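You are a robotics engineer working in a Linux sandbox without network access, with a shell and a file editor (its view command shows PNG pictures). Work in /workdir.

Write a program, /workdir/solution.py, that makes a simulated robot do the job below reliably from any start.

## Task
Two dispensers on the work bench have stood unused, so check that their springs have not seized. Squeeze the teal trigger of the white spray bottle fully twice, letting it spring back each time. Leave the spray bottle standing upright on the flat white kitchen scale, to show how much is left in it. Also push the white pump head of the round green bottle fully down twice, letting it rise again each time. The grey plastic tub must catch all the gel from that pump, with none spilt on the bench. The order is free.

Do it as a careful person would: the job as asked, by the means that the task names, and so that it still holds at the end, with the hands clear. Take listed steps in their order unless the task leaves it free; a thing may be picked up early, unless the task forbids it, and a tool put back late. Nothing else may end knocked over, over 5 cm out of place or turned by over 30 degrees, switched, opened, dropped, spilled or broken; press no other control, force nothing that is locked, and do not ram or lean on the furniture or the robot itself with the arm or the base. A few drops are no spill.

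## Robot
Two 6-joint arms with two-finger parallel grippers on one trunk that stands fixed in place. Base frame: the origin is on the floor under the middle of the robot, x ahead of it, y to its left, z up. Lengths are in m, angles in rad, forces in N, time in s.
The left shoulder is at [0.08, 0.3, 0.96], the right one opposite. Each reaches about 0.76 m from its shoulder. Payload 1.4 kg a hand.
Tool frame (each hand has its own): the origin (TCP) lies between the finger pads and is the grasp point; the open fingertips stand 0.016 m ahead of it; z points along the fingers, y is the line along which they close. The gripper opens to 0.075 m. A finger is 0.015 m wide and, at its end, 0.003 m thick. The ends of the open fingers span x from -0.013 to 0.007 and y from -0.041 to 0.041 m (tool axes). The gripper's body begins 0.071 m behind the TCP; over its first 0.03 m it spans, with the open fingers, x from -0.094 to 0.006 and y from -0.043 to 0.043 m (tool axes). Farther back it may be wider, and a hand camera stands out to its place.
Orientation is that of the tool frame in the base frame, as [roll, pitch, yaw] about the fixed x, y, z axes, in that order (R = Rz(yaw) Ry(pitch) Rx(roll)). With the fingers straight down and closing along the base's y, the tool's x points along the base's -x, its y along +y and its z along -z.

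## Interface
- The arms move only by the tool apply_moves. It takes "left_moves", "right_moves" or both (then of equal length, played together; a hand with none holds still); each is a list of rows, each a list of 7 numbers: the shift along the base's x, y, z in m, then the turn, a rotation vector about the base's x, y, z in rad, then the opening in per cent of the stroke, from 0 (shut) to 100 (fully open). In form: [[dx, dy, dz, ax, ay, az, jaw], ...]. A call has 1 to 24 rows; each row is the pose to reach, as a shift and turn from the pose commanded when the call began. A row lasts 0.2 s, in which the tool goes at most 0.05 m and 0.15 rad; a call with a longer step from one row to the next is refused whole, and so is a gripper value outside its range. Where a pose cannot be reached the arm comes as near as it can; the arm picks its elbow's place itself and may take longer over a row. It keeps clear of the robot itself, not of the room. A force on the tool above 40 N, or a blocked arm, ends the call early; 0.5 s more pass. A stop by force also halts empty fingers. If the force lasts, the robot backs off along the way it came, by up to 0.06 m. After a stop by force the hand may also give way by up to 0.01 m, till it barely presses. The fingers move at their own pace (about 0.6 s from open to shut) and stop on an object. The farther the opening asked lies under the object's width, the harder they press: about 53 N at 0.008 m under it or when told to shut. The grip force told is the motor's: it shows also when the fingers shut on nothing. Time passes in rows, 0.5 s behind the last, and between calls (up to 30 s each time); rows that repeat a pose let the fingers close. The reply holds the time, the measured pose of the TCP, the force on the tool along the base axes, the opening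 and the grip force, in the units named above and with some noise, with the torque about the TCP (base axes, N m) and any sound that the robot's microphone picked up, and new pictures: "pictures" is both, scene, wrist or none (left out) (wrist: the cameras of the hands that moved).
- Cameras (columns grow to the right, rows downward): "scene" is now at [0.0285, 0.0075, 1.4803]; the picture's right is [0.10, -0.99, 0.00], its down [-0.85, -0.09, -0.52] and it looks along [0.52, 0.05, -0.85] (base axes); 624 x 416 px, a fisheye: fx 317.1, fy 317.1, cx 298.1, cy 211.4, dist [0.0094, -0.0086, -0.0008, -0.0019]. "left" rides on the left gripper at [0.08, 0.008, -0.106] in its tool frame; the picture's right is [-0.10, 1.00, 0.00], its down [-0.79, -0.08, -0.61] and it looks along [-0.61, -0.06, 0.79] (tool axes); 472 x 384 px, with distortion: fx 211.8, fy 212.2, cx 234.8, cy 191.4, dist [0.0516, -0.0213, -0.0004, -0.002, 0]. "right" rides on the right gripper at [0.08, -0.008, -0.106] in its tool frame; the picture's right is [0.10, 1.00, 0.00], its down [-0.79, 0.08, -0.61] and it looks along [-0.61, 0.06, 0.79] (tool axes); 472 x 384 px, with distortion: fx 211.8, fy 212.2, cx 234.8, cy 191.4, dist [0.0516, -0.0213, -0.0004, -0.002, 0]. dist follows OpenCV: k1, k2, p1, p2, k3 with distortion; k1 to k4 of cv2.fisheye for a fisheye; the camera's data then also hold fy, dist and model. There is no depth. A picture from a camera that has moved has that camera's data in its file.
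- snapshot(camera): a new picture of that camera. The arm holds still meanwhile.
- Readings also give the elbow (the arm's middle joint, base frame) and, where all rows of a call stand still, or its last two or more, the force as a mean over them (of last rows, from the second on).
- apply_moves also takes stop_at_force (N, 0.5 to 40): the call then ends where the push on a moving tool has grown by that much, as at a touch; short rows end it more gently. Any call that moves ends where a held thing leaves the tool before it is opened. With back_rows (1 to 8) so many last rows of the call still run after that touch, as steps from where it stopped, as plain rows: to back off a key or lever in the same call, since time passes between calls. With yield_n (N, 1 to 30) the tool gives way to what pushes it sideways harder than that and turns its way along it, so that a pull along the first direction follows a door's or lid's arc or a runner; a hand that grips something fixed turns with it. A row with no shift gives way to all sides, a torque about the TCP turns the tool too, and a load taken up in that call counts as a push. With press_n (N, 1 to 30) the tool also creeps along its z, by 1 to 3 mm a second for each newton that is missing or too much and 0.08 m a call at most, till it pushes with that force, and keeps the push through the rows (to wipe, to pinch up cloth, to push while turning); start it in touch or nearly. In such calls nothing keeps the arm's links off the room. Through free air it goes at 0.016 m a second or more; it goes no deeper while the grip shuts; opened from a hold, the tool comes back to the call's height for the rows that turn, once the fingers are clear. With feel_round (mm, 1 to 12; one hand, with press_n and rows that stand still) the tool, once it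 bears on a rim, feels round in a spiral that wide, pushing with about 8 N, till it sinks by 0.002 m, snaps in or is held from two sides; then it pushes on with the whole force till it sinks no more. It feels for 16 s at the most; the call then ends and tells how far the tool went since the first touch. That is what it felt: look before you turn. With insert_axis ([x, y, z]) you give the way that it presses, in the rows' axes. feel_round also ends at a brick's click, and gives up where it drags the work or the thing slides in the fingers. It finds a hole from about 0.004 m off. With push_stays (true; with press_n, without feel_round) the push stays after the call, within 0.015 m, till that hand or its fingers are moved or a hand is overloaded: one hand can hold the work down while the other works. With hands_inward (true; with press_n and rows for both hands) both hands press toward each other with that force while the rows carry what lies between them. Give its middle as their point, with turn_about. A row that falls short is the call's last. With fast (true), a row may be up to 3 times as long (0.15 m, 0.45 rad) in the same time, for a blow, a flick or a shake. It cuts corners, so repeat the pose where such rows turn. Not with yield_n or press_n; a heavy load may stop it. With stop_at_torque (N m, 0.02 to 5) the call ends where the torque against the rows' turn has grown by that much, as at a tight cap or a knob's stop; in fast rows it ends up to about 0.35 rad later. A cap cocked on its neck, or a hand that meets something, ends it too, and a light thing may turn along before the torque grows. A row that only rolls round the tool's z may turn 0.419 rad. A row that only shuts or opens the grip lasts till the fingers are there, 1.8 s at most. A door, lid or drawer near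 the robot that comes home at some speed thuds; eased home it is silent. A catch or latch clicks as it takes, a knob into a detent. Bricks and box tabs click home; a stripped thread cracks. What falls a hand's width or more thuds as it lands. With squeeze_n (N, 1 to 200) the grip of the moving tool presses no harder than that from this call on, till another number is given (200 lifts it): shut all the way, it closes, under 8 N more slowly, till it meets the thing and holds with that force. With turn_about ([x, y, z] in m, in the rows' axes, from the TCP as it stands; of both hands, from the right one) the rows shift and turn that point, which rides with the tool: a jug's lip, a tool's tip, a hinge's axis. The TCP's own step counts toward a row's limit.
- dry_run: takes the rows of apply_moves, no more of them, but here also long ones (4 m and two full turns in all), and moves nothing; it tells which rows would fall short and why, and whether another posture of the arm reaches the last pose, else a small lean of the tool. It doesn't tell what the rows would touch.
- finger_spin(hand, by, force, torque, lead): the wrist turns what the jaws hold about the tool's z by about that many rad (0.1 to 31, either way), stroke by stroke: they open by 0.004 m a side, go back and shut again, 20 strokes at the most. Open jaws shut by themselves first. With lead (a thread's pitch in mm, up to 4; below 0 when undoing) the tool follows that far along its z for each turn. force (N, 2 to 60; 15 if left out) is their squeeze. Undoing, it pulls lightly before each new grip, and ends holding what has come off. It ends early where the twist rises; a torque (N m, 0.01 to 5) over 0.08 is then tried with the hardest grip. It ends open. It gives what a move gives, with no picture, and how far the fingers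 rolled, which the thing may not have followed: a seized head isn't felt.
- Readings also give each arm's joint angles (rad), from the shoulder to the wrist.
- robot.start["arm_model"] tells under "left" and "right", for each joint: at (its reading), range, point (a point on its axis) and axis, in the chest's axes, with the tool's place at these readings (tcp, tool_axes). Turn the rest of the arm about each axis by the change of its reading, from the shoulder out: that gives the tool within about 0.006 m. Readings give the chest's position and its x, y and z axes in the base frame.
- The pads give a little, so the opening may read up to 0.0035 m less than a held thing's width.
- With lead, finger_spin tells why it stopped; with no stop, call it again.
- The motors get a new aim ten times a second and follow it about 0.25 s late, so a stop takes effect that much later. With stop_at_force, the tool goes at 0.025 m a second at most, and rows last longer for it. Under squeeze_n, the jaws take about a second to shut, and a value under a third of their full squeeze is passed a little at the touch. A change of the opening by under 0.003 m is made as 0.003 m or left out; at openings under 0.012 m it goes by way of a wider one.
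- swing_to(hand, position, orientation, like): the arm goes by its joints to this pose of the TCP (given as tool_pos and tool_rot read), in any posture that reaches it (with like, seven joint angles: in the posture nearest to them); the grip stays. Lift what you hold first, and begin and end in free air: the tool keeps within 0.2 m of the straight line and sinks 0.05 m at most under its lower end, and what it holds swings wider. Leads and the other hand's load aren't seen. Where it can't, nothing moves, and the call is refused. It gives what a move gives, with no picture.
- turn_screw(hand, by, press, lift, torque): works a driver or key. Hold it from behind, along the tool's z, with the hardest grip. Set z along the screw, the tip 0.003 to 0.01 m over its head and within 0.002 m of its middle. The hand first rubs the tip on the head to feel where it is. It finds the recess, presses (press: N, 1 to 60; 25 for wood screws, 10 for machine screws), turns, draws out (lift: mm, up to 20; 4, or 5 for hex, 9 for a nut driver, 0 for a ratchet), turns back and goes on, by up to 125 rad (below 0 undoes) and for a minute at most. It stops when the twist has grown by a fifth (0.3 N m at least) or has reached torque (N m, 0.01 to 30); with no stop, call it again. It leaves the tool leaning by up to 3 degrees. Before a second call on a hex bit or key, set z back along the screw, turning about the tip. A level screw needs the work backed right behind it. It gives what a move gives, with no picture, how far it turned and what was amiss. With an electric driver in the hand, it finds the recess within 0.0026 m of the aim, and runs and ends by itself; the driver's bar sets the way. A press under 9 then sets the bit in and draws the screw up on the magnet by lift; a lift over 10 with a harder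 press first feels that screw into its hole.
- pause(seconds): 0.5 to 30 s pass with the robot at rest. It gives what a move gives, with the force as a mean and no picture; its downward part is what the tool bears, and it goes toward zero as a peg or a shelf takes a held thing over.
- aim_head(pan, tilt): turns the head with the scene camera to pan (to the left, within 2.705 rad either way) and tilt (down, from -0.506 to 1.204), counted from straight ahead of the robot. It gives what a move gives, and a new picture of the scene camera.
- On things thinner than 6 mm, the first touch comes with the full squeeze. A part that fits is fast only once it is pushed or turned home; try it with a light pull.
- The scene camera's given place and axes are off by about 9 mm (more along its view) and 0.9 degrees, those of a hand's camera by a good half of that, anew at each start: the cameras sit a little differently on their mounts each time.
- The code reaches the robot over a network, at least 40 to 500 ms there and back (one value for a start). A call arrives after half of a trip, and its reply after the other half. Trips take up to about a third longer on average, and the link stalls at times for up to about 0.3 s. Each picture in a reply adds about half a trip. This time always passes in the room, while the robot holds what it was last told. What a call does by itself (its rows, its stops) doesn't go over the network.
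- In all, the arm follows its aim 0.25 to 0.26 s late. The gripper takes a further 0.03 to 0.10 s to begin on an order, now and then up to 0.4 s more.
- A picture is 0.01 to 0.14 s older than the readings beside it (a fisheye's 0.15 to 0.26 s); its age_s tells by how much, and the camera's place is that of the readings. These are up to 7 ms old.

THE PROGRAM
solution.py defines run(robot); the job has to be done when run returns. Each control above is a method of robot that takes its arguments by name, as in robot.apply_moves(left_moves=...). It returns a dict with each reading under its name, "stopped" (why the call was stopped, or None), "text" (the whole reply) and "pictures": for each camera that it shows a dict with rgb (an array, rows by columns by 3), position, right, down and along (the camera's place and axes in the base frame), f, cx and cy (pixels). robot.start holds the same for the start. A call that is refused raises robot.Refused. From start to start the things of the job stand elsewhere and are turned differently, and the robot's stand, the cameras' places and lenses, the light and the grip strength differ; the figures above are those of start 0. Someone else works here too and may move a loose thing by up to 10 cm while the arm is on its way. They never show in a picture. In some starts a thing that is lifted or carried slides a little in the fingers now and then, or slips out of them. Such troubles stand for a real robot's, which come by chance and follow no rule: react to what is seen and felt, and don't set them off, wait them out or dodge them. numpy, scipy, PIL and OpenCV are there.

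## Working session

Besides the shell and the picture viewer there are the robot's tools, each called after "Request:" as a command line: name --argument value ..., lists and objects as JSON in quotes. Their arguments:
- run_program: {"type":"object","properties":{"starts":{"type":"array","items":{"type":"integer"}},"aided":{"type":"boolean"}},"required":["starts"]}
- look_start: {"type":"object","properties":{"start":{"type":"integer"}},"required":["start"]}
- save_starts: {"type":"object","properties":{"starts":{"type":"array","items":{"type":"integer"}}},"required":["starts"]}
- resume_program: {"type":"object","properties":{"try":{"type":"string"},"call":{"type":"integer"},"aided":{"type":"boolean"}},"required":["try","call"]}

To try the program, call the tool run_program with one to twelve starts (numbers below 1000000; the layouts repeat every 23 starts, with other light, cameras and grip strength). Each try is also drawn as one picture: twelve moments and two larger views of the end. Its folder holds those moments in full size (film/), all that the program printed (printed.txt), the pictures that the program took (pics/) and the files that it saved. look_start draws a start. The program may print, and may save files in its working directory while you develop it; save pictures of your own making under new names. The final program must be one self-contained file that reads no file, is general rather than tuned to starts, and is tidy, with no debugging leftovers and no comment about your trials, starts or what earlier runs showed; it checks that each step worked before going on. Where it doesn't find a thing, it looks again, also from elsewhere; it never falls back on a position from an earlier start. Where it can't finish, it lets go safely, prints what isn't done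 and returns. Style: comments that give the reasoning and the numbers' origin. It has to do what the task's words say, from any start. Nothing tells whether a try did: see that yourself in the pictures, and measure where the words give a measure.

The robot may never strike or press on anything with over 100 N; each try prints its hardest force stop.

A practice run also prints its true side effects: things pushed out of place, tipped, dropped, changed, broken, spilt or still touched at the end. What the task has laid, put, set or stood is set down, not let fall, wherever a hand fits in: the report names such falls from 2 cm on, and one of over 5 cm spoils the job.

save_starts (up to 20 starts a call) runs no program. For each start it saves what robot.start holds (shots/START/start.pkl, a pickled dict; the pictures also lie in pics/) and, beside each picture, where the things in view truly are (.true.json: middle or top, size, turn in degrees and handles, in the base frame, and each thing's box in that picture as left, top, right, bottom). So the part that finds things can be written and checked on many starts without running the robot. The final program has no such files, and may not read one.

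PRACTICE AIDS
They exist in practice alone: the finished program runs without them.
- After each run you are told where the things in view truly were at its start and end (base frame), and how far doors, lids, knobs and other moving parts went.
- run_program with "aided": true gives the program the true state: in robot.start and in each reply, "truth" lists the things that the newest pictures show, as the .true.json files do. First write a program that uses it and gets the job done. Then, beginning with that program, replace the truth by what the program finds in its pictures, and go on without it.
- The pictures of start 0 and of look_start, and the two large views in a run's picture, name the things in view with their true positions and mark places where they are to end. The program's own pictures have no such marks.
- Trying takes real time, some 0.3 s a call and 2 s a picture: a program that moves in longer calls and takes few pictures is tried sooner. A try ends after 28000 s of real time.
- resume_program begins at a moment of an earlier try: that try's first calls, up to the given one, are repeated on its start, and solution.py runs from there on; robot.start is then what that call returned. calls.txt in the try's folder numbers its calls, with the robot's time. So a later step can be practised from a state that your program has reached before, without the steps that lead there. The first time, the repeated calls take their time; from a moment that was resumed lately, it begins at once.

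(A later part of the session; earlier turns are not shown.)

```bash
cd /workdir; cat runs/016_start1/trace.txt | cut -c1-230
```

```text
  0   0.0   forget left
  0   0.0   forget right
  2   1.4 mount left [-0.2  7.6 -0.9] [1.]
  5   5.8 mount right [-0.2 -6.4 -4.1] [0.97]
  8  10.2 scene [-0.83 -0.83] 
            pump  true [ 0.62  -0.15   1.004] yaw 0 tilt 0 | off [-5 21  2  2  3  3] trav 0.00/-0.00 
            tub true [ 0.62 -0.2   0.96] yaw 0 tilt 0 | off [-6 24  6  7  4  0] trav 0.00/0.00
  8  10.2    over tub 0.031
 11  17.7   sight pump  [0.96 0.96] true [ 0.62  -0.15   1.004] yaw 0 tilt 0 | off [  -8    3   23  -26  -29 -142] trav 0.00/-0.00 tcp [  1.5 -24.2 227.9] gap 0.0  lag -0.003
 14  20.2   sight pump  [0.92 0.92] true [ 0.62  -0.15   1.004] yaw 0 tilt 0 | off [ -15    5   26  -41  -16 -146] trav 0.02/-0.00 tcp [  3.1  -0.6 209.3] gap 0.0  lag -0.018
 17  22.5   sight pump  [0.93 0.93] true [ 0.62  -0.15   1.004] yaw 0 tilt 0 | off [ -15    5   26  -46  -13 -146] trav 0.01/-0.00 tcp [ -3.3   0.1 216.7] gap 0.0  lag 0.002
 18  22.5 scene [0.81 0.8 ] 
            pump  true [ 0.62  -0.15   1.004] yaw 0 tilt 0 | off [-5 21  3  8 12 10] trav 0.00/-0.00 
            tub true [ 0.62 -0.2   0.96] yaw 0 tilt 0 | off [-7 24  8  8  8  3] trav 0.00/0.00
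 18  22.5    over tub 0.031
 20  25.4   sight pump  [0.93 0.95] true [ 0.62  -0.15   1.004] yaw 0 tilt 0 | off [ -18    5   17  -36  -14 -142] trav 0.43/0.43 tcp [ -2.1  -0.1 184.8] gap 0.0  lag 0.071
 23  29.2   sight pump  [0.88 0.9 ] true [ 0.62  -0.15   1.004] yaw 0 tilt 0 | off [ -19    6    6  -35  -10 -129] trav 0.90/0.92 tcp [ -1.5   0.1 178.4] gap 0.0  lag 0.158
 25  30.9   sight pump  [0.91 0.92] true [ 0.62  -0.15   1.004] yaw 0 tilt 0 | off [ -19    6    6  -36  -10 -128] trav 0.90/0.92 tcp [ -1.5   0.1 178.3] gap 0.0  lag 0.168
 28  34.4   sight pump  [0.93 0.92] true [ 0.62  -0.15   1.004] yaw 0 tilt 0 | off [ -16    5   27  -55  -12 -147] trav 0.01/-0.00 tcp [ -1.9   0.3 212. ] gap 0.0  lag -0.011
 30  35.7   sight pump  [0.92 0.92] true [ 0.62  -0.15   1.004] yaw 0 tilt 0 | off [ -16    5   27  -52  -11 -148] trav 0.01/-0.00 tcp [ -2.9   0.4 214.4] gap 0.0  lag -0.012
 32  38.5   sight pump  [0.98 0.98] true [ 0.62  -0.15   1.004] yaw 0 tilt 0 | off [ -19    5   18  -43  -13 -144] trav 0.38/0.38 tcp [ -3.3   0.5 185.3] gap 0.0  lag 0.071
 35  42.4   sight pump  [0.94 0.97] true [ 0.62  -0.15   1.004] yaw 0 tilt 0 | off [ -20    5    6  -42   -9 -129] trav 0.90/0.92 tcp [ -3.1   0.7 178.3] gap 0.0  lag 0.151
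 37  44.2   sight pump  [0.92 0.93] true [ 0.62  -0.15   1.004] yaw 0 tilt 0 | off [ -20    6    6  -39   -8 -130] trav 0.89/0.92 tcp [ -2.8   0.9 178.3] gap 0.0  lag 0.154
 41  48.5   sight pump  [0.93 0.94] true [ 0.62  -0.15   1.004] yaw 0 tilt 0 | off [ -17    5   27  -52  -11 -148] trav 0.01/-0.00 tcp [ -3.4   1.1 213.7] gap 0.0  lag -0.018
 41  48.5 == pump returned
 41  48.5   forget right
 45  55.3 scene [-0.86 -0.99] 
            spray true [0.511 0.033 1.075] yaw -9 tilt 0 | off [-7 19  3 25  6  1] trav 0.00/-0.00 
            scale true [0.58  0.26  0.878] yaw 0 tilt 0 | off [-8 23  9  7  5 -3] trav 0.00/0.00
 45  55.3    foot on pan [ -88. -230.  -22.] lean [1. 4.]
 48  61.4   sight spray [0.77 0.76] true [0.511 0.033 1.075] yaw -9 tilt 0 | off [-11   1   6   6 -73  24] trav 0.00/-0.00 tcp [-119.5   16.6  217.2] gap 75.0  
 51  64.6   sight spray [0.65 0.66] true [0.511 0.033 1.075] yaw -9 tilt 0 | off [-11  -1   4  15 -72  25] trav 0.00/-0.00 tcp [-73.8   1.9 199.7] gap 75.0  
 54  67.1   sight spray [0.47 0.48] true [0.511 0.033 1.075] yaw -9 tilt 0 | off [ -9   2   0   7 -73  27] trav 0.00/-0.00 tcp [-41.4  -3.8 197.9] gap 75.0  
 57  69.2   sight spray [0.53 0.53] true [0.511 0.033 1.075] yaw -9 tilt 0 | off [ -8   2   0 -13 -71  49] trav 0.00/-0.00 tcp [-39.1  -1.5 190.1] gap 75.0  
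 60  71.8 SETBACK in sight the left hand does not see the spray bottle where it was [0.38 0.44]
 60  71.8 SETBACK in close_in the left hand does not see the spray bottle where it was [0.38 0.44]
 60  71.8 SETBACK in weigh the left hand does not see the spray bottle where it was [0.38 0.44]
 65  80.3 scene [0.83 0.99] 
            spray true [0.511 0.033 1.075] yaw -9 tilt 0 | off [-9 18  5 23 10  3] trav 0.00/-0.00 
            scale true [0.58  0.26  0.878] yaw 0 tilt 0 | off [-9 23 10  8  8 -2] trav 0.00/0.00
 65  80.3    foot on pan [ -89. -229.  -21.] lean [2. 5.]
 68  84.4   sight spray [0.75 0.75] true [0.511 0.033 1.075] yaw -9 tilt 0 | off [-11   1   6   6 -77  12] trav 0.00/-0.00 tcp [-120.6   14.9  220.9] gap 75.0  
 71  87.5   sight spray [0.62 0.64] true [0.511 0.033 1.075] yaw -9 tilt 0 | off [-10   0   5  21 -73  17] trav 0.00/-0.00 tcp [-75.    1.8 199.1] gap 75.0  
 74  90.1   sight spray [0.46 0.51] true [0.511 0.033 1.075] yaw -9 tilt 0 | off [ -7   1   1  13 -76  35] trav 0.00/-0.00 tcp [-42.6  -1.8 193.8] gap 75.0  
 77  92.2   sight spray [0.5  0.54] true [0.511 0.033 1.075] yaw -9 tilt 0 | off [ -8   0   1   1 -72  51] trav 0.00/-0.00 tcp [-38.1   0.7 190.9] gap 75.0  
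 80  94.4   sight spray [0.53 0.57] true [0.511 0.033 1.075] yaw -9 tilt 0 | off [ -7   1   1 -12 -71  63] trav 0.00/-0.00 tcp [-39.7  -1.6 188.9] gap 75.0  
 83  97.0 SETBACK in sight the left hand does not see the spray bottle where it was [0.29 0.14]
 83  97.0 SETBACK in close_in the left hand does not see the spray bottle where it was [0.29 0.14]
 83  97.0 SETBACK in weigh the left hand does not see the spray bottle where it was [0.29 0.14]
 88 105.2 scene [0.83 0.98] 
            spray true [0.511 0.033 1.075] yaw -9 tilt 0 | off [-9 18  5 23 10  0] trav 0.00/-0.00 
            scale true [0.58  0.26  0.878] yaw 0 tilt 0 | off [-9 22 11  9  8 -1] trav 0.00/0.00
 88 105.2    foot on pan [ -89. -228.  -21.] lean [2. 1.]
 91 109.3   sight spray [0.73 0.73] true [0.511 0.033 1.075] yaw -9 tilt 0 | off [-12  -1   6  -4 -76  18] trav 0.00/-0.00 tcp [-119.4   15.2  221.5] gap 75.0  
 94 112.5   sight spray [0.64 0.63] true [0.511 0.033 1.075] yaw -9 tilt 0 | off [-11   2   4  16 -70  28] trav 0.00/-0.00 tcp [-75.4  -1.7 198.4] gap 75.0  
 97 114.8   sight spray [0.53 0.58] true [0.511 0.033 1.075] yaw -9 tilt 0 | off [ -8   2   0   7 -70  53] trav 0.00/-0.00 tcp [-42.2  -1.1 191.8] gap 75.0  
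100 117.0   sight spray [0.55 0.55] true [0.511 0.033 1.075] yaw -9 tilt 0 | off [ -7   2   1 -18 -71  64] trav 0.00/-0.00 tcp [-39.8  -0.8 186.5] gap 75.0  
102 118.2   sight spray [0.53 0.55] true [0.511 0.033 1.075] yaw -9 tilt 0 | off [ -7   1   1 -19 -69  73] trav 0.00/-0.00 tcp [-40.1   0.5 191.2] gap 75.0  
105 120.7 SETBACK in sight the left hand does not see the spray bottle where it was [0.35 0.34]
105 120.7 SETBACK in close_in the left hand does not see the spray bottle where it was [0.35 0.34]
105 120.7 SETBACK in weigh the left hand does not see the spray bottle where it was [0.35 0.34]
110 128.9 scene [0.83 0.98] 
            spray true [0.511 0.033 1.075] yaw -9 tilt 0 | off [-10  18   6  23  10  -1] trav 0.00/-0.00 
            scale true [0.58  0.26  0.878] yaw 0 tilt 0 | off [-10  22  11   9   7   0] trav 0.00/0.00
110 128.9    foot on pan [ -89. -228.  -22.] lean [ 3. -1.]
112 132.2   sight spray [0.73 0.74] true [0.511 0.033 1.075] yaw -9 tilt 0 | off [-12  -1   5   6 -73  21] trav 0.00/-0.00 tcp [-121.1   15.9  222.1] gap 75.0  
115 135.3   sight spray [0.65 0.68] true [0.511 0.033 1.075] yaw -9 tilt 0 | off [-12   0   4  16 -71  27] trav 0.00/-0.00 tcp [-74.6  -1.  198.8] gap 75.0  
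118 137.9   sight spray [0.5  0.52] true [0.511 0.033 1.075] yaw -9 tilt 0 | off [ -9   2   0   2 -74  41] trav 0.00/-0.00 tcp [-41.7  -3.  193.8] gap 75.0  
120 139.2   sight spray [0.49 0.52] true [0.511 0.033 1.075] yaw -9 tilt 0 | off [ -8   2   0 -17 -72  55] trav 0.00/-0.00 tcp [-38.7  -1.1 190.3] gap 75.0  
123 141.7 SETBACK in sight the left hand does not see the spray bottle where it was [0.31 0.33]
123 141.7 SETBACK in close_in the left hand does not see the spray bottle where it was [0.31 0.33]
123 141.7 SETBACK in weigh the left hand does not see the spray bottle where it was [0.31 0.33]
128 150.1 scene [0.81] 
            spray true [0.511 0.033 1.075] yaw -9 tilt 0 | off [-10  18   6  20  11  -1] trav 0.00/-0.00
130 154.1   sight spray [0.82 0.82] true [0.511 0.033 1.075] yaw -9 tilt 0 | off [-7  4  1  5 26  7] trav 0.00/-0.00 tcp [-14.9 137.5 236.1] gap 75.0  
133 158.5   sight spray [0.82 0.83] true [0.511 0.033 1.075] yaw -9 tilt 0 | off [-9  5  2 20 14  4] trav 0.00/-0.00 tcp [  4.4  79.  207.3] gap 75.0  
136 161.6   sight spray [0.85 0.84] true [0.511 0.033 1.075] yaw -9 tilt 0 | off [-10   4   1   9   9   9] trav 0.00/-0.00 tcp [  5.5  46.4 205.1] gap 75.0  
139 163.8   sight spray [0.85 0.86] true [0.511 0.033 1.075] yaw -9 tilt 0 | off [-11   4   1  -7   5   8] trav 0.00/-0.00 tcp [  4.4  45.2 200.9] gap 75.0  
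141 165.0   sight spray [0.87 0.87] true [0.511 0.033 1.075] yaw -9 tilt 0 | off [-11   4   1 -11   2  11] trav 0.00/-0.00 tcp [  5.   44.3 205.1] gap 75.0  
144 167.6   sight spray [0.68 0.67] true [0.511 0.031 1.075] yaw -8 tilt 1 | off [-11   4   1 -29   6   6] trav 0.00/-0.00 tcp [ 11.2   8.3 202.6] gap 75.0  
146 168.8   sight spray [0.68 0.69] true [0.511 0.03  1.075] yaw -8 tilt 1 | off [-12   3   2 -23  15   2] trav 0.00/-0.00 tcp [ 11.6   6.6 201.3] gap 75.0  
149 170.9   sight spray [0.71 0.71] true [0.511 0.031 1.075] yaw -7 tilt 1 | off [-11   3   3 -28  13   4] trav 0.00/-0.00 tcp [ 11.6   4.1 197.8] gap 75.0  
149 170.9    closed in: angle 279 heading -89 joints [-0.22  0.49  1.65 -0.48 -1.31  0.06]
150 173.4 SOUND ['heard: click']
151 173.4 SETBACK in sight the left hand does not see the spray bottle where it was [0.33 0.34]
151 173.4 SETBACK in squeeze the left hand does not see the spray bottle where it was [0.33 0.34]
156 182.6 scene [ 0.29 -0.9 ] 
            spray true [0.534 0.033 1.075] yaw -57 tilt 0 | off [-8 21  4 14 13  4] trav 0.00/-0.00
159 189.2   sight spray [0.84 0.82] true [0.534 0.033 1.075] yaw -57 tilt 0 | off [ -6   0  -3  18 -96   5] trav 0.00/-0.00 tcp [   0.8 -116.   234.1] gap 75.0  
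162 192.7   sight spray [0.79 0.78] true [0.534 0.033 1.075] yaw -57 tilt 0 | off [ -6   1  -1   6 -97   1] trav 0.00/-0.00 tcp [ 16.  -80.5 206.5] gap 75.0  
165 195.9   sight spray [0.86 0.87] true [0.534 0.033 1.075] yaw -57 tilt 0 | off [ -5   1   0   5 -85 -18] trav 0.00/-0.00 tcp [ 14.4 -44.9 204.3] gap 75.0  
167 197.6   sight spray [0.79 0.79] true [0.534 0.033 1.075] yaw -57 tilt 0 | off [ -4   4   1  16 -76 -29] trav 0.00/-0.00 tcp [ 14.4  -7.5 202.7] gap 75.0  
170 199.8   sight spray [0.75 0.75] true [0.535 0.034 1.075] yaw -57 tilt 0 | off [ -3   3   2  12 -76 -27] trav 0.00/-0.00 tcp [ 14.6  -6.6 201.9] gap 75.0  
170 199.8    closed in: angle 90 heading 34 joints [-0.83  0.57  1.5  -0.44  1.31 -0.14]
171 201.8 SOUND ['heard: click']
172 201.8   sight spray [0.72 0.73] true [0.535 0.032 1.075] yaw -55 tilt 0 | off [ -3   3   2 -33 -73 -25] trav 1.11/1.00 tcp [  7.9  -3.7 201.8] gap 50.4  
174 204.2   sight spray [0.8  0.78] true [0.529 0.035 1.075] yaw -66 tilt 0 | off [ -2   5   3  53 -73 -38] trav -0.08/-0.00 tcp [ 18.1  -0.9 201. ] gap 75.0  
177 207.1   sight spray [0.8  0.72] true [0.528 0.035 1.075] yaw -67 tilt 0 | off [ -4   4   2  32 -77 -28] trav 0.00/-0.00 tcp [ 14.4   1.2 202.6] gap 75.0  
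179 208.3   sight spray [0.73 0.72] true [0.528 0.035 1.075] yaw -67 tilt 0 | off [ -4   3   2   6 -79 -21] trav 0.00/-0.00 tcp [ 12.6  -1.4 202.2] gap 75.0  
182 210.5   sight spray [0.76 0.75] true [0.528 0.035 1.075] yaw -67 tilt 0 | off [ -4   2   3  23 -79 -24] trav 0.00/-0.00 tcp [ 12.6  -3.7 203.1] gap 75.0  
183 212.6 SOUND ['heard: click']
184 212.6   sight spray [0.73 0.75] true [0.529 0.034 1.075] yaw -67 tilt 0 | off [ -4   2   4  -4 -73 -29] trav 1.07/1.00 tcp [  9.5  -4.2 201.2] gap 52.2  
186 215.0   sight spray [0.73 0.74] true [0.527 0.036 1.075] yaw -69 tilt 0 | off [ -3   3   4  31 -75 -30] trav -0.05/-0.00 tcp [ 15.1  -4.1 201.5] gap 75.0  
186 215.0 == squeeze returned
191 223.8 scene [0.93 0.99] 
            spray true [0.526 0.035 1.075] yaw -69 tilt 0 | off [-8 21  5 37 21  0] trav 0.00/-0.00 
            scale true [0.58  0.26  0.878] yaw 0 tilt 0 | off [-10  22  11   9   7   0] trav 0.00/0.00
191 223.8    foot on pan [ -72. -221.  -23.] lean [14. -0.]
193 227.4   sight spray [0.7  0.66] true [0.526 0.036 1.075] yaw -69 tilt 0 | off [-9 11  1 -6 23 20] trav 0.00/-0.00 tcp [-131.    -1.4  224.8] gap 75.0  
195 229.8   sight spray [0.59 0.62] true [0.526 0.036 1.075] yaw -69 tilt 0 | off [-10   6   1   2  33  18] trav 0.00/-0.00 tcp [-78.6   2.1 195.4] gap 75.0  
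198 232.4   sight spray [0.52 0.53] true [0.526 0.036 1.075] yaw -69 tilt 0 | off [-9  5 -3 11 52 26] trav 0.00/-0.00 tcp [-42.   -0.9 191.8] gap 75.0  
201 234.5   sight spray [0.54 0.52] true [0.526 0.036 1.075] yaw -69 tilt 0 | off [-10   5  -3  30  61  23] trav 0.00/-0.00 tcp [-40.2  -0.1 187.9] gap 75.0  
203 235.8   sight spray [0.5  0.51] true [0.526 0.036 1.075] yaw -69 tilt 0 | off [-10   4  -2  34  64  25] trav 0.00/-0.00 tcp [-40.    0.2 188.7] gap 75.0  
206 238.3   sight spray [0.54 0.56] true [0.526 0.036 1.075] yaw -69 tilt 0 | off [-9  8 -4 42 26 15] trav 0.00/-0.00 tcp [  1.5  -2.5 192.8] gap 75.0  
209 240.6   sight spray [0.55 0.55] true [0.526 0.036 1.075] yaw -69 tilt 0 | off [-10  10  -5  43  15  12] trav 0.00/-0.00 tcp [  1.6  -1.2 192.9] gap 75.0  
212 242.8   sight spray [0.58 0.59] true [0.526 0.036 1.075] yaw -69 tilt 0 | off [-11  10  -6  40  13  11] trav 0.00/-0.00 tcp [  0.8  -0.1 193.4] gap 75.0  
212 242.8    closed in: angle 0 heading -67 joints [-0.26  0.33  1.95 -0.68 -0.9   0.02]
214 245.0   sight spray [0.5  0.57] true [0.526 0.036 1.075] yaw -69 tilt 0 | off [-10  10  -5  28   6  12] trav 0.00/-0.00 tcp [  0.2  -0.7 191.4] gap 32.0  
218 251.2   forget left
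218 251.2 SETBACK in weigh the left arm was stopped: stopped in row 1 (left hand): the arm was blocked; the commanded pose is now the measured one []
220 254.7   forget left
223 259.1 scene [0.98 0.98] 
            spray true [0.494 0.046 1.075] yaw -71 tilt 0 | off [-5 21  4 19 16 11] trav 0.00/-0.00 
            scale true [0.58  0.26  0.878] yaw 0 tilt 0 | off [-10  22  12   9   7   1] trav 0.00/0.00
223 259.1    foot on pan [-104. -211.  -25.] lean [ 9. 10.]
226 263.7   sight spray [0.69 0.7 ] true [0.494 0.046 1.075] yaw -71 tilt 0 | off [ -6  10   1 -12  16  14] trav 0.00/-0.00 tcp [-131.6   -3.3  223.4] gap 75.0  
228 266.6   sight spray [0.59 0.59] true [0.494 0.046 1.075] yaw -71 tilt 0 | off [-10   7   1 -22  21  16] trav 0.00/-0.00 tcp [-77.4   2.9 196.8] gap 75.0  
230 268.5   sight spray [0.61 0.6 ] true [0.494 0.046 1.075] yaw -71 tilt 0 | off [-10   7   0   2  15  15] trav 0.00/-0.00 tcp [-41.5   0.  191.6] gap 75.0  
233 270.7   sight spray [0.66 0.64] true [0.494 0.046 1.075] yaw -71 tilt 0 | off [-9  8  1 13 11 14] trav 0.00/-0.00 tcp [-39.8  -0.  188.7] gap 75.0  
236 273.2   sight spray [0.6 0.6] true [0.494 0.046 1.075] yaw -71 tilt 0 | off [-10   9  -5  18  14  15] trav 0.00/-0.00 tcp [  0.3   0.6 198. ] gap 75.0  
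238 274.5   sight spray [0.51 0.52] true [0.494 0.046 1.075] yaw -71 tilt 0 | off [-10   9  -6  17   8  12] trav 0.00/-0.00 tcp [ -1.4  -1.9 191. ] gap 75.0  
241 276.7   sight spray [0.49 0.56] true [0.494 0.046 1.075] yaw -71 tilt 0 | off [-10   9  -5  18   4  14] trav 0.00/-0.00 tcp [  0.   -0.9 189.9] gap 75.0  
241 276.7    closed in: angle 0 heading -70 joints [-0.24  0.25  2.08 -0.74 -0.99  0.  ]
243 278.9   sight spray [0.48 0.3 ] true [0.494 0.046 1.075] yaw -71 tilt 0 | off [-10   8  -2  10  -2  12] trav 0.00/-0.00 tcp [ -0.7  -0.4 187.3] gap 32.4  
248 284.4   sight spray [0.47 0.35] true [0.492 0.045 1.111] yaw -71 tilt 1 | off [-8  9  3 11 -7 19] trav 0.00/-0.00 tcp [ -1.2  -0.4 186.4] gap 32.4 load 9.1 
252 290.1 scene [0.94 0.99] 
            spray true [0.596 0.265 1.118] yaw -51 tilt 1 | off [-8 22  8 16  8 -1] trav 0.00/-0.00 
            scale true [0.58  0.26  0.878] yaw 0 tilt 0 | off [-10  22  12   9   7   1] trav 0.00/0.00
252 290.1    foot on pan [ 0.  7. 21.] lean [ 1. -3.]
255 296.2 == weigh returned
260 304.3 scene [0.89 0.98] 
            spray true [0.595 0.261 1.093] yaw -51 tilt 0 | off [-15  19  12  24  18  -3] trav 0.00/-0.00 
            scale true [0.58  0.26  0.878] yaw 0 tilt 0 | off [-10  22  12   9   7   1] trav 0.00/0.00
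260 304.3    foot on pan [-7.  2.  0.] lean [11. -4.]
260 304.3 == weigh returned
```

View /workdir/runs/016_start1/film.png

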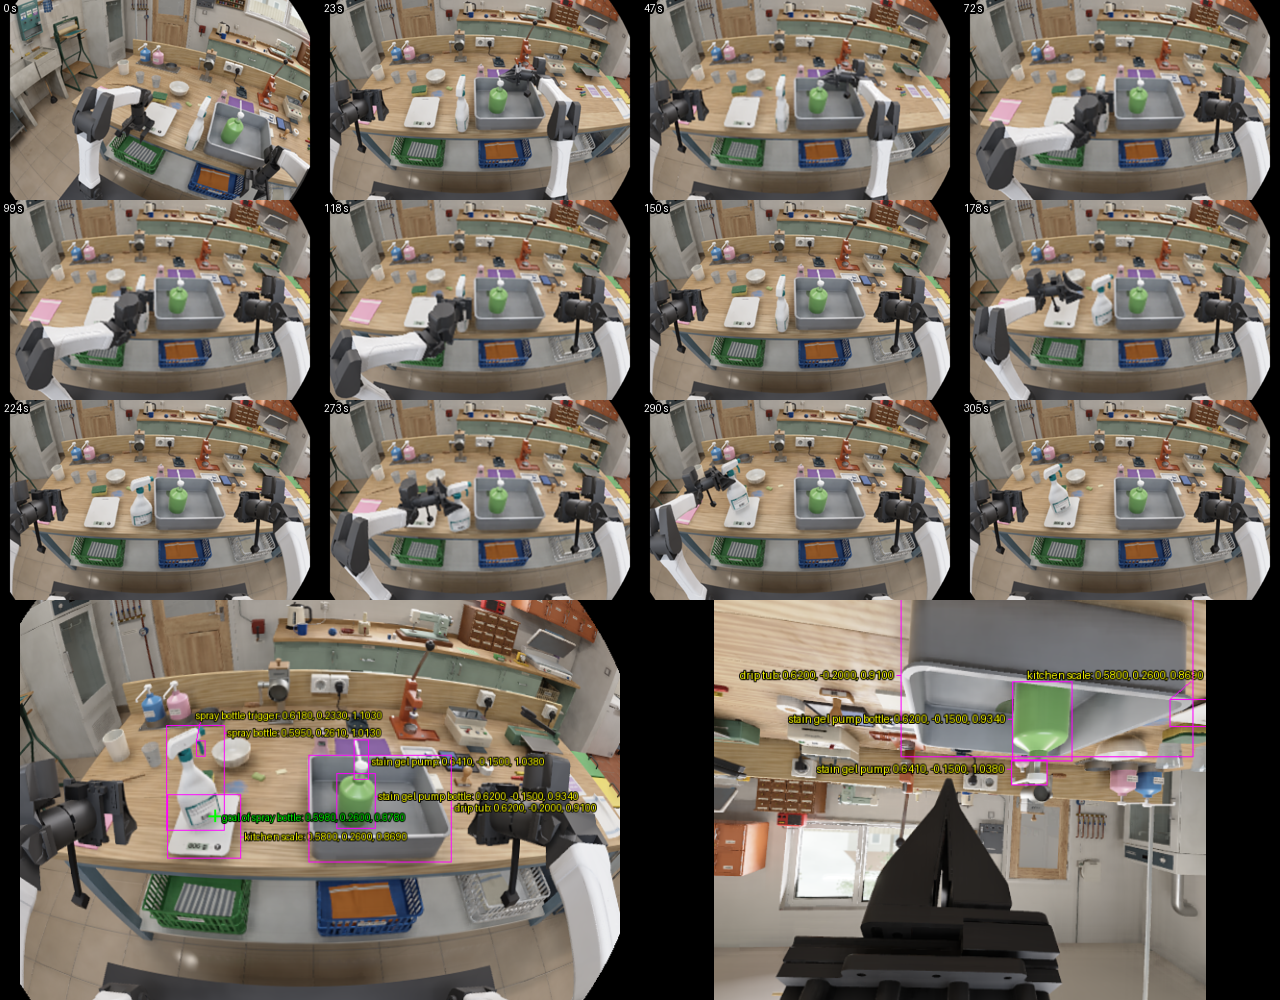

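```bash
cd /workdir; cat build.sh; wc -l src/*; cat src/0_head.py src/1_models.py src/2_vision.py
```

```text
cd /workdir; cat src/[0-9]_*.py > solution.py; [ "$1" = d ] && cat dev/dbg.py >> solution.py; python -m py_compile solution.py
   50 src/0_head.py
  118 src/1_models.py
  193 src/2_vision.py
  168 src/3_arm.py
  327 src/4_job.py
  856 total
"""Pump the gel bottle twice, stand the spray bottle on the scale and squeeze its trigger twice.

Every thing is a small solid model whose outline is fitted to the pictures. The scene camera finds
the things to about a centimetre. The arms' readings are off by as much again, so each contact is
made from the hand's own camera, which sees the thing and the fingers in the same picture.
Lengths are in m and angles in rad, except in the models, which are drawn in mm.
"""
import cv2
import numpy as np
from scipy.ndimage import gaussian_filter1d
from scipy.spatial import ConvexHull
from scipy.spatial.transform import Rotation

UP = np.array([0.0, 0.0, 1.0])
LEVEL = np.array([[0.0, 0, 1], [0, 1, 0], [-1, 0, 0]])  # tool axes: fingers ahead, camera underneath


class Setback(Exception):
    """A step did not go as it should; the hand withdraws and the things are looked for anew."""


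def turn(vector):
    return Rotation.from_rotvec(vector).as_matrix()


def turn_y(angle):
    return turn([0, angle, 0])


def turn_z(angle):
    return turn([0, 0, angle])


def rotation_vector(matrix):
    return Rotation.from_matrix(matrix).as_rotvec()


def pointing(heading, dip=0.0, roll=0.0):
    """Tool axes for fingers that point along a heading, dipped below level and rolled."""
    return turn_z(heading) @ turn_y(dip) @ LEVEL @ turn_z(roll)


def wrap(angle):
    return (angle + np.pi) % (2 * np.pi) - np.pi


def ramp(value, low, high):
    return np.clip((value - low) / (high - low), 0, 1)


# ---------------------------------------------------------------- shapes of the things

class Part:
    """A convex solid of one colour, given by points in mm."""

    def __init__(self, colour, points, moves=False):
        hull = ConvexHull(np.array(points, float) / 1000)
        self.colour, self.moves = colour, moves
        self.corners = hull.points[hull.vertices]
        self.planes = np.unique(hull.equations.round(7), axis=0)

    def entry(self, eye, rays):
        """How far along each ray it enters the solid; infinite where it misses."""
        slope = rays @ self.planes[:, :3].T
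        slope[np.abs(slope) < 1e-9] = 1e-9
        cut = -(self.planes[:, :3] @ eye + self.planes[:, 3]) / slope
        enter = np.where(slope < 0, cut, 0).max(1)
        leave = np.where(slope > 0, cut, np.inf).min(1)
        return np.where(enter < leave, enter, np.inf)


def rings(*sections, power=2.0, at=(0, 0), count=20):
    """Level ovals (height, half length[, half width]); a power over 2 makes them boxier."""
    angle = np.arange(count) * 2 * np.pi / count
    x, y = (np.sign(v) * np.abs(v) ** (2 / power) for v in (np.cos(angle), np.sin(angle)))
    return [(at[0] + s[1] * u, at[1] + s[-1] * v, s[0]) for s in sections for u, v in zip(x, y)]


def slab(half_width, *profile):
    """A side profile of (x, z) corners, drawn out to both sides."""
    return [(x, side * half_width, z) for x, z in profile for side in (-1, 1)]


def plates(radius, *sections):
    """Level rectangles (height, half length, half width) with rounded corners."""
    return [(i * (a - radius + radius * np.cos(t)), j * (b - radius + radius * np.sin(t)), height)
            for height, a, b in sections for i in (-1, 1) for j in (-1, 1) for t in np.linspace(0, np.pi / 2, 5)]


class Model:
    """Parts that make a thing. Its pose is [x, y, z of the anchor, yaw, lean about x, about y, travel].

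    The anchor lies on the upright axis, `height` above the foot. `joint` gives the moving parts' turn
    and shift for a travel, from 0 at rest to 1 at the stop.
    """

    def __init__(self, name, parts, height=0.0, joint=None):
        self.name, self.parts, self.height, self.joint = name, parts, height, joint

    def frame(self, pose):
        """Axes of the thing and the place of its foot."""
        axes = turn([pose[4], pose[5], 0]) @ turn_z(pose[3])
        return axes, pose[:3] - self.height * axes[:, 2]

    def frames(self, pose):
        axes, foot = self.frame(pose)
        twist, shift = self.joint(pose[6]) if self.joint else (np.eye(3), np.zeros(3))
        return (axes, foot), (axes @ twist, foot + axes @ shift)

    def solids(self, pose):
        frames = self.frames(pose)
        return [(part, *frames[part.moves]) for part in self.parts]

    def locate(self, pose, points, moving):
        fixed, moved = (points @ axes.T + origin for axes, origin in self.frames(pose))
        return np.where(moving[:, None], moved, fixed)


def trigger_swing(travel):
    """The trigger swings 20 degrees about a pin in the head."""
    twist, pin = turn_y(np.radians(20) * travel), np.array([0.032, 0, 0.248])
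    return twist, pin - twist @ pin


def pump_stroke(travel):
    """The pump head sinks by 13 mm."""
    return np.eye(3), -0.013 * travel * UP


def fingers(gap):
    """The two wedge-shaped fingers in the tool frame, as (x, y beyond the opening, z)."""
    tip = [(6.3, 0.5, 15.5), (6.3, 3.4, 15.5), (-4, 0.5, 15.5), (-10.3, 0.5, 10)]
    kink = [(7, 0.5, -12), (7, 7.5, -12), (-26.8, 0.5, -12)]
    root = [(7, 0.5, -52), (7, 24.2, -52), (-58, 0.5, -52)]
    return Model("fingers", [Part("black", [(x, side * (500 * gap + y), z) for x, y, z in points])
                             for side in (-1, 1) for points in (tip + kink, kink + root)])


# The sizes were measured from the things' outlines. x runs toward the nozzle or spout, and on the
# scale away from its display.
PALM = Part("palm", slab(75, (10, -42), (10, -110), (-90, -110), (-90, -42)))
SPRAY = Model("spray bottle", [
    Part("white", rings((0, 46.6, 24.5), (8, 53, 28), (86, 54, 28), (106.7, 53.3, 27), power=2.7)),
    Part("white", rings((106, 53.3, 27), power=2.7) + rings((178.5, 15.5, 17.2))),
    Part("white", rings((178.5, 13.9), (209.5, 13.9))),  # neck
    Part("teal", rings((209.5, 15.5), (228, 15.5))),  # collar
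    Part("teal", rings((228, 10), (240, 10))),
    Part("white", slab(11.5, (-39.5, 231.8), (-33.7, 226.8), (-14.5, 240), (-14.5, 269), (-19, 269), (-30.7, 262))),
    Part("white", slab(11.5, (-14.5, 240), (9.2, 240), (43.5, 250.8), (43.5, 270.3), (-14.5, 269))),
    Part("teal", slab(7.3, (43.5, 253.5), (56.8, 253.5), (56.8, 267.1), (43.5, 267.1))),  # nozzle
    Part("teal", slab(6.4, (33.5, 243), (39.9, 243), (45.7, 221), (40.6, 221)), moves=True),  # trigger
    Part("teal", slab(6.4, (40.6, 221), (45.7, 221), (43, 203), (38.8, 203)), moves=True),
], height=0.215, joint=trigger_swing)
PUMP = Model("pump bottle", [
    Part("green", rings((0, 44), (4, 47), (104.8, 47), (111, 43.8), (129.4, 15.9), count=28)),
    Part("green", rings((129.4, 15.9), (141, 15.9))),  # collar
    Part("white", rings((141, 5.2), (168.7, 5.2), count=12), moves=True),  # stem
    Part("white", rings((168.7, 16.7), (181.3, 16.7), (185, 11.6)), moves=True),  # head
    Part("white", slab(2.5, (16.7, 173.2), (16.7, 178.2), (115.5, 173.4), (115.5, 178.4)), moves=True),  # spout
    Part("white", rings((163, 2), (176, 2), at=(113, 0), count=8), moves=True),
], height=0.140, joint=pump_stroke)
SCALE = Model("scale", [
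    Part("white", plates(16, (14, 109, 84.5), (18, 109, 84.5))),
    Part("black", rings((18, 8), (19, 8), at=(-86, -55), count=12)),  # tare key: tells front from back
], height=0.018)
TUB = Model("tub", [Part("grey", plates(28, (0, 149, 169), (100, 153, 174)))], height=0.100)


# ---------------------------------------------------------------- finding the things in pictures

class View:
    """A picture with its camera, and a map from 0 to 1 for each colour of the models."""

    def __init__(self, picture):
        self.rgb = picture["rgb"].astype(np.float32)
        self.eye = np.array(picture["position"], float)
        self.axes = Rotation.from_matrix(np.array([picture[k] for k in ("right", "down", "along")]).T).as_matrix()
        self.lens = np.array([[picture["f"], 0, picture["cx"]], [0, picture["fy"], picture["cy"]], [0, 0, 1]])
        self.dist = np.array(picture["dist"], float)
        self.fisheye = picture["model"] == "fisheye"
        self.screens = []  # solids that may hide the thing looked for
        # Ratios of the channels hold under changing light; soft limits allow for colour casts.
        r, g, b = cv2.split(cv2.GaussianBlur(self.rgb, (0, 0), 0.7))
        top, low = np.maximum(np.maximum(r, g), b), np.minimum(np.minimum(r, g), b)
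        plain = 1 - ramp((top - low) / (top + 10), 0.14, 0.28)
        self.maps = {
            "teal": ramp((np.minimum(g, b) - r - 0.5 * np.abs(g - b)) / (top + 15), 0.08, 0.30),
            "green": ramp((g - np.maximum(r, b)) / (g + 15), 0.05, 0.18),
            "white": plain * (ramp(top, 90, 190) if self.fisheye else ramp(top, 30, 150)),  # hands shade it
            "grey": plain * ramp(top, 40, 70),
            "black": 1 - ramp(top, 50, 130)}

    def project(self, points):
        x, y, z = np.moveaxis((points - self.eye) @ self.axes, -1, 0)
        k = self.dist
        if self.fisheye:
            off = np.hypot(x, y) + 1e-12
            angle = np.arctan2(off, z)
            gain = angle * np.polyval([k[3], k[2], k[1], k[0], 1], angle ** 2) / off
            u, v = x * gain, y * gain
        else:
            x, y = x / np.maximum(z, 1e-3), y / np.maximum(z, 1e-3)
            square = np.minimum(x * x + y * y, 3)  # beyond the picture the polynomial folds back
            gain = np.polyval([k[4], k[1], k[0], 1], square)
            u = x * gain + 2 * k[2] * x * y + k[3] * (square + 2 * x * x)
            v = y * gain + 2 * k[3] * x * y + k[2] * (square + 2 * y * y)
        return np.stack([u, v], -1) * self.lens.diagonal()[:2] + self.lens[:2, 2]

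    def rays(self, pixels):
        undistort = cv2.fisheye.undistortPoints if self.fisheye else cv2.undistortPoints
        flat = undistort(np.array(pixels, float).reshape(-1, 1, 2), self.lens, self.dist).reshape(-1, 2)
        return np.c_[flat, np.ones(len(flat))] @ self.axes.T

    def first_hit(self, solids, pixels):
        """For each pixel the index of the nearest solid, or -1."""
        rays = self.rays(pixels)
        depth = np.array([part.entry((self.eye - origin) @ axes, rays @ axes) for part, axes, origin in solids])
        return np.where(np.isfinite(depth.min(0)), depth.argmin(0), -1)


def sample(image, pixels):
    pixels = pixels.astype(np.float32)
    return cv2.remap(image, pixels[..., 0], pixels[..., 1], cv2.INTER_LINEAR, borderMode=cv2.BORDER_REPLICATE)


class Outline:
    """Points about 3 px apart where a model in a pose would show a change of colour."""

    def __init__(self, view, model, pose):
        solids = model.solids(pose)
        rims = [(index, *self.rim(view, *solid)) for index, solid in enumerate(solids)
                if ((solid[0].corners @ solid[1].T + solid[2] - view.eye) @ view.axes[:, 2]).min() > 0.01]
        self.count = 0
        if not rims:
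            return
        owner = np.concatenate([np.full(len(rim[1]), rim[0]) for rim in rims])
        points, pixels, normals = (np.concatenate([rim[k] for rim in rims]) for k in (1, 2, 3))
        everything = solids + view.screens
        colours = np.array([part.colour for part, _, _ in everything] + ["background"])
        probes = np.vstack([pixels + distance * normals for distance in (-0.7, 0.7, 2.5)])
        inner, outer, beyond = view.first_hit(everything, probes).reshape(3, -1)
        keep = (inner == owner) & (colours[outer] != colours[owner]) & (colours[beyond] != colours[owner])
        keep &= (beyond < len(solids)) & ((pixels > 4) & (pixels < np.array(view.rgb.shape[1::-1]) - 5)).all(1)
        self.points, self.pixels, self.normals = points[keep], pixels[keep], normals[keep]
        self.colour = colours[owner[keep]]
        self.moving = np.array([part.moves for part in model.parts])[owner[keep]]
        self.weight = np.where(self.colour == "teal", 3.0, 1.0)  # teal stands out against any background
        self.count = len(self.points)

    @staticmethod
    def rim(view, part, axes, origin):
        """Points on one part's silhouette, their pixels and their outward normals."""
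        seen = (part.corners @ axes.T + origin - view.eye) @ view.axes
        order = cv2.convexHull((seen[:, :2] / seen[:, 2:]).astype(np.float32), returnPoints=False).ravel()
        ring = part.corners[np.r_[order, order[0]]]
        length = np.r_[0, np.cumsum(np.linalg.norm(np.diff(view.project(ring @ axes.T + origin), axis=0), axis=1))]
        at = np.linspace(0, length[-1], int(np.clip(length[-1] / 3, 4, 120)), endpoint=False) + 1
        here, ahead = (np.stack([np.interp(s % length[-1], length, c) for c in ring.T], 1) for s in (at, at + 0.1))
        pixels = view.project(here @ axes.T + origin)
        along = view.project(ahead @ axes.T + origin) - pixels
        return here, pixels, along[:, ::-1] * [1, -1] / (np.linalg.norm(along, axis=1, keepdims=True) + 1e-12)

    def colour_at(self, view, offsets):
        places = self.pixels[:, None] + offsets
        values = np.zeros(places.shape[:2], np.float32)
        for colour in set(self.colour):
            rows = self.colour == colour
            values[rows] = sample(view.maps[colour], places[rows])
        return values

    def contrast(self, view, shifts):
        """For each shift, how much more of each part's colour lies inside the outline than outside."""
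        step = (2 if view.fisheye else 3) * self.normals[:, None]
        return self.weight @ (self.colour_at(view, shifts - step) - self.colour_at(view, shifts + step)) / self.weight.sum()

    def edges(self, view, reach):
        """Distance along each normal to the likeliest edge within reach (px), and the trust in it."""
        steps = np.arange(-reach - 2, reach + 2.1, 0.5)
        across = steps[None, :, None] * self.normals[:, None]
        along = (self.normals[:, ::-1] * [1, -1])[:, None]
        profile = sum(sample(view.rgb, self.pixels[:, None] + across + side * along) for side in (-1, 0, 1)) / 3
        slope = 2 * np.linalg.norm(gaussian_filter1d(profile, 1.3, axis=1, order=1), axis=2)
        own = self.colour_at(view, across)
        # An edge counts most where the part's colour ends; white on white still counts a little.
        gate = 0.15 * own[:, :-8] + np.clip(own[:, :-8] - own[:, 8:], 0, 1)
        before, slope, after, steps = slope[:, 3:-5], slope[:, 4:-4], slope[:, 5:-3], steps[4:-4]
        merit = np.sqrt(slope * gate) * ((slope >= before) & (slope > after))
        best = np.arange(self.count), (merit * np.exp(-0.5 * (steps / reach) ** 2)).argmax(1)
        bend = np.maximum(2 * slope[best] - before[best] - after[best], 1e-6)
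        offset = steps[best[1]] + 0.25 * np.clip((after[best] - before[best]) / bend, -1, 1)
        return offset, ramp(merit[best], 0.4, 3.0)


def refine(view, model, pose, prior, spread):
    """Robust least squares of the outline to the edges, held near the prior by its spread (0: fixed).

    Returns the pose and the match: the share of the outline that lies on a clear edge.
    """
    pose, spread = np.array(pose, float), np.array(spread, float)
    free = np.flatnonzero(spread)
    for reach in (5, 4, 3, 2, 2) if view.fisheye else (12, 10, 8, 6, 4, 3, 2, 2):
        line = Outline(view, model, pose)
        if line.count < 30:
            return pose, 0.0
        offset, trust = line.edges(view, reach)
        nudged = (model.locate(pose + 1e-3 * spread * (np.arange(7) == k), line.points, line.moving) for k in free)
        rate = np.stack([((view.project(points) - line.pixels) * line.normals).sum(1) / 1e-3 for points in nudged], 1)
        pull, step = (prior - pose)[free] / spread[free], np.zeros(len(free))
        for width in (1.0, 0.6, 0.35, 0.25):
            # Neighbouring points err together, so each counts for a third.
            weight = 0.3 * line.weight * trust / (1 + ((offset - rate @ step) / (width * reach)) ** 2) ** 2
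            step = np.linalg.solve(rate.T @ (weight[:, None] * rate) + np.eye(len(free)), rate.T @ (weight * offset) + pull)
        pose[free] += step * spread[free]
    on_edge = np.abs(offset - rate @ step) < 1
    return pose, line.weight @ (np.minimum(2 * trust, 1) * on_edge) / line.weight.sum()


def slide(view, model, pose, radius):
    """Moves a pose across the picture, by up to radius px, to its best contrast. Returns both."""
    line = Outline(view, model, pose)
    if line.count < 30:
        return pose, -1.0
    steps = np.arange(-radius, radius + 1, 2)
    shifts = np.stack(np.meshgrid(steps, steps), -1).reshape(1, -1, 2)
    contrast = line.contrast(view, shifts)
    ray = view.rays(view.project(pose[:3]) + shifts[0, contrast.argmax()])[0]
    return np.r_[view.eye + ray * np.linalg.norm(pose[:3] - view.eye) / np.linalg.norm(ray), pose[3:]], contrast.max()


def track(view, model, prior, spread, radius):
    """Fits a model near a prior pose. A moving part is tried at both ends and half way."""
    travels = (0, 0.5, 1) if spread[6] else (prior[6],)
    starts = (slide(view, model, np.r_[prior[:6], travel], radius)[0] for travel in travels)
    return max((refine(view, model, start, prior, spread) for start in starts), key=lambda fit: fit[1])


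def search(view, model, base, colour, size):
    """Looks over the whole bench for a model that stands at the height `base`.

    The spots that hold most of its telling colour over about `size` are tried in every turn.
    """
    height, cell = base + model.height, 0.005
    x, y = np.meshgrid(np.arange(0.28, 0.90, cell), np.arange(-0.65, 0.65, cell))
    seen = view.project(np.stack([x, y, np.full_like(x, height)], -1))
    inside = ((seen > 0) & (seen < view.rgb.shape[1::-1])).all(-1)
    plan = cv2.GaussianBlur(sample(view.maps[colour], seen) * inside, (0, 0), size / 3 / cell)
    trials = []
    for _ in range(4):
        spot = np.unravel_index(plan.argmax(), plan.shape)
        plan[np.hypot(x - x[spot], y - y[spot]) < max(size / 2, 0.04)] = 0
        for yaw in np.radians(np.arange(0, 360, 15)):
            pose, _ = slide(view, model, np.array([x[spot], y[spot], height, yaw, 0, 0, 0]), 24)
            pose[:3] = view.eye + (pose[:3] - view.eye) * (height - view.eye[2]) / (pose[2] - view.eye[2])
            trials.append(slide(view, model, pose, 4))
    trials.sort(key=lambda trial: -trial[1])
    # The camera's own error (9 mm, 0.9 degrees) shows as a wrong height and lean.
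    spread = [0.03, 0.03, 0.012, 0.3, 0.02, 0.02, 0]
    fits = [refine(view, model, pose, np.r_[pose[:2], height, pose[3:]], spread) for pose, _ in trials[:6]]
    return max(fits, key=lambda fit: fit[1])
```

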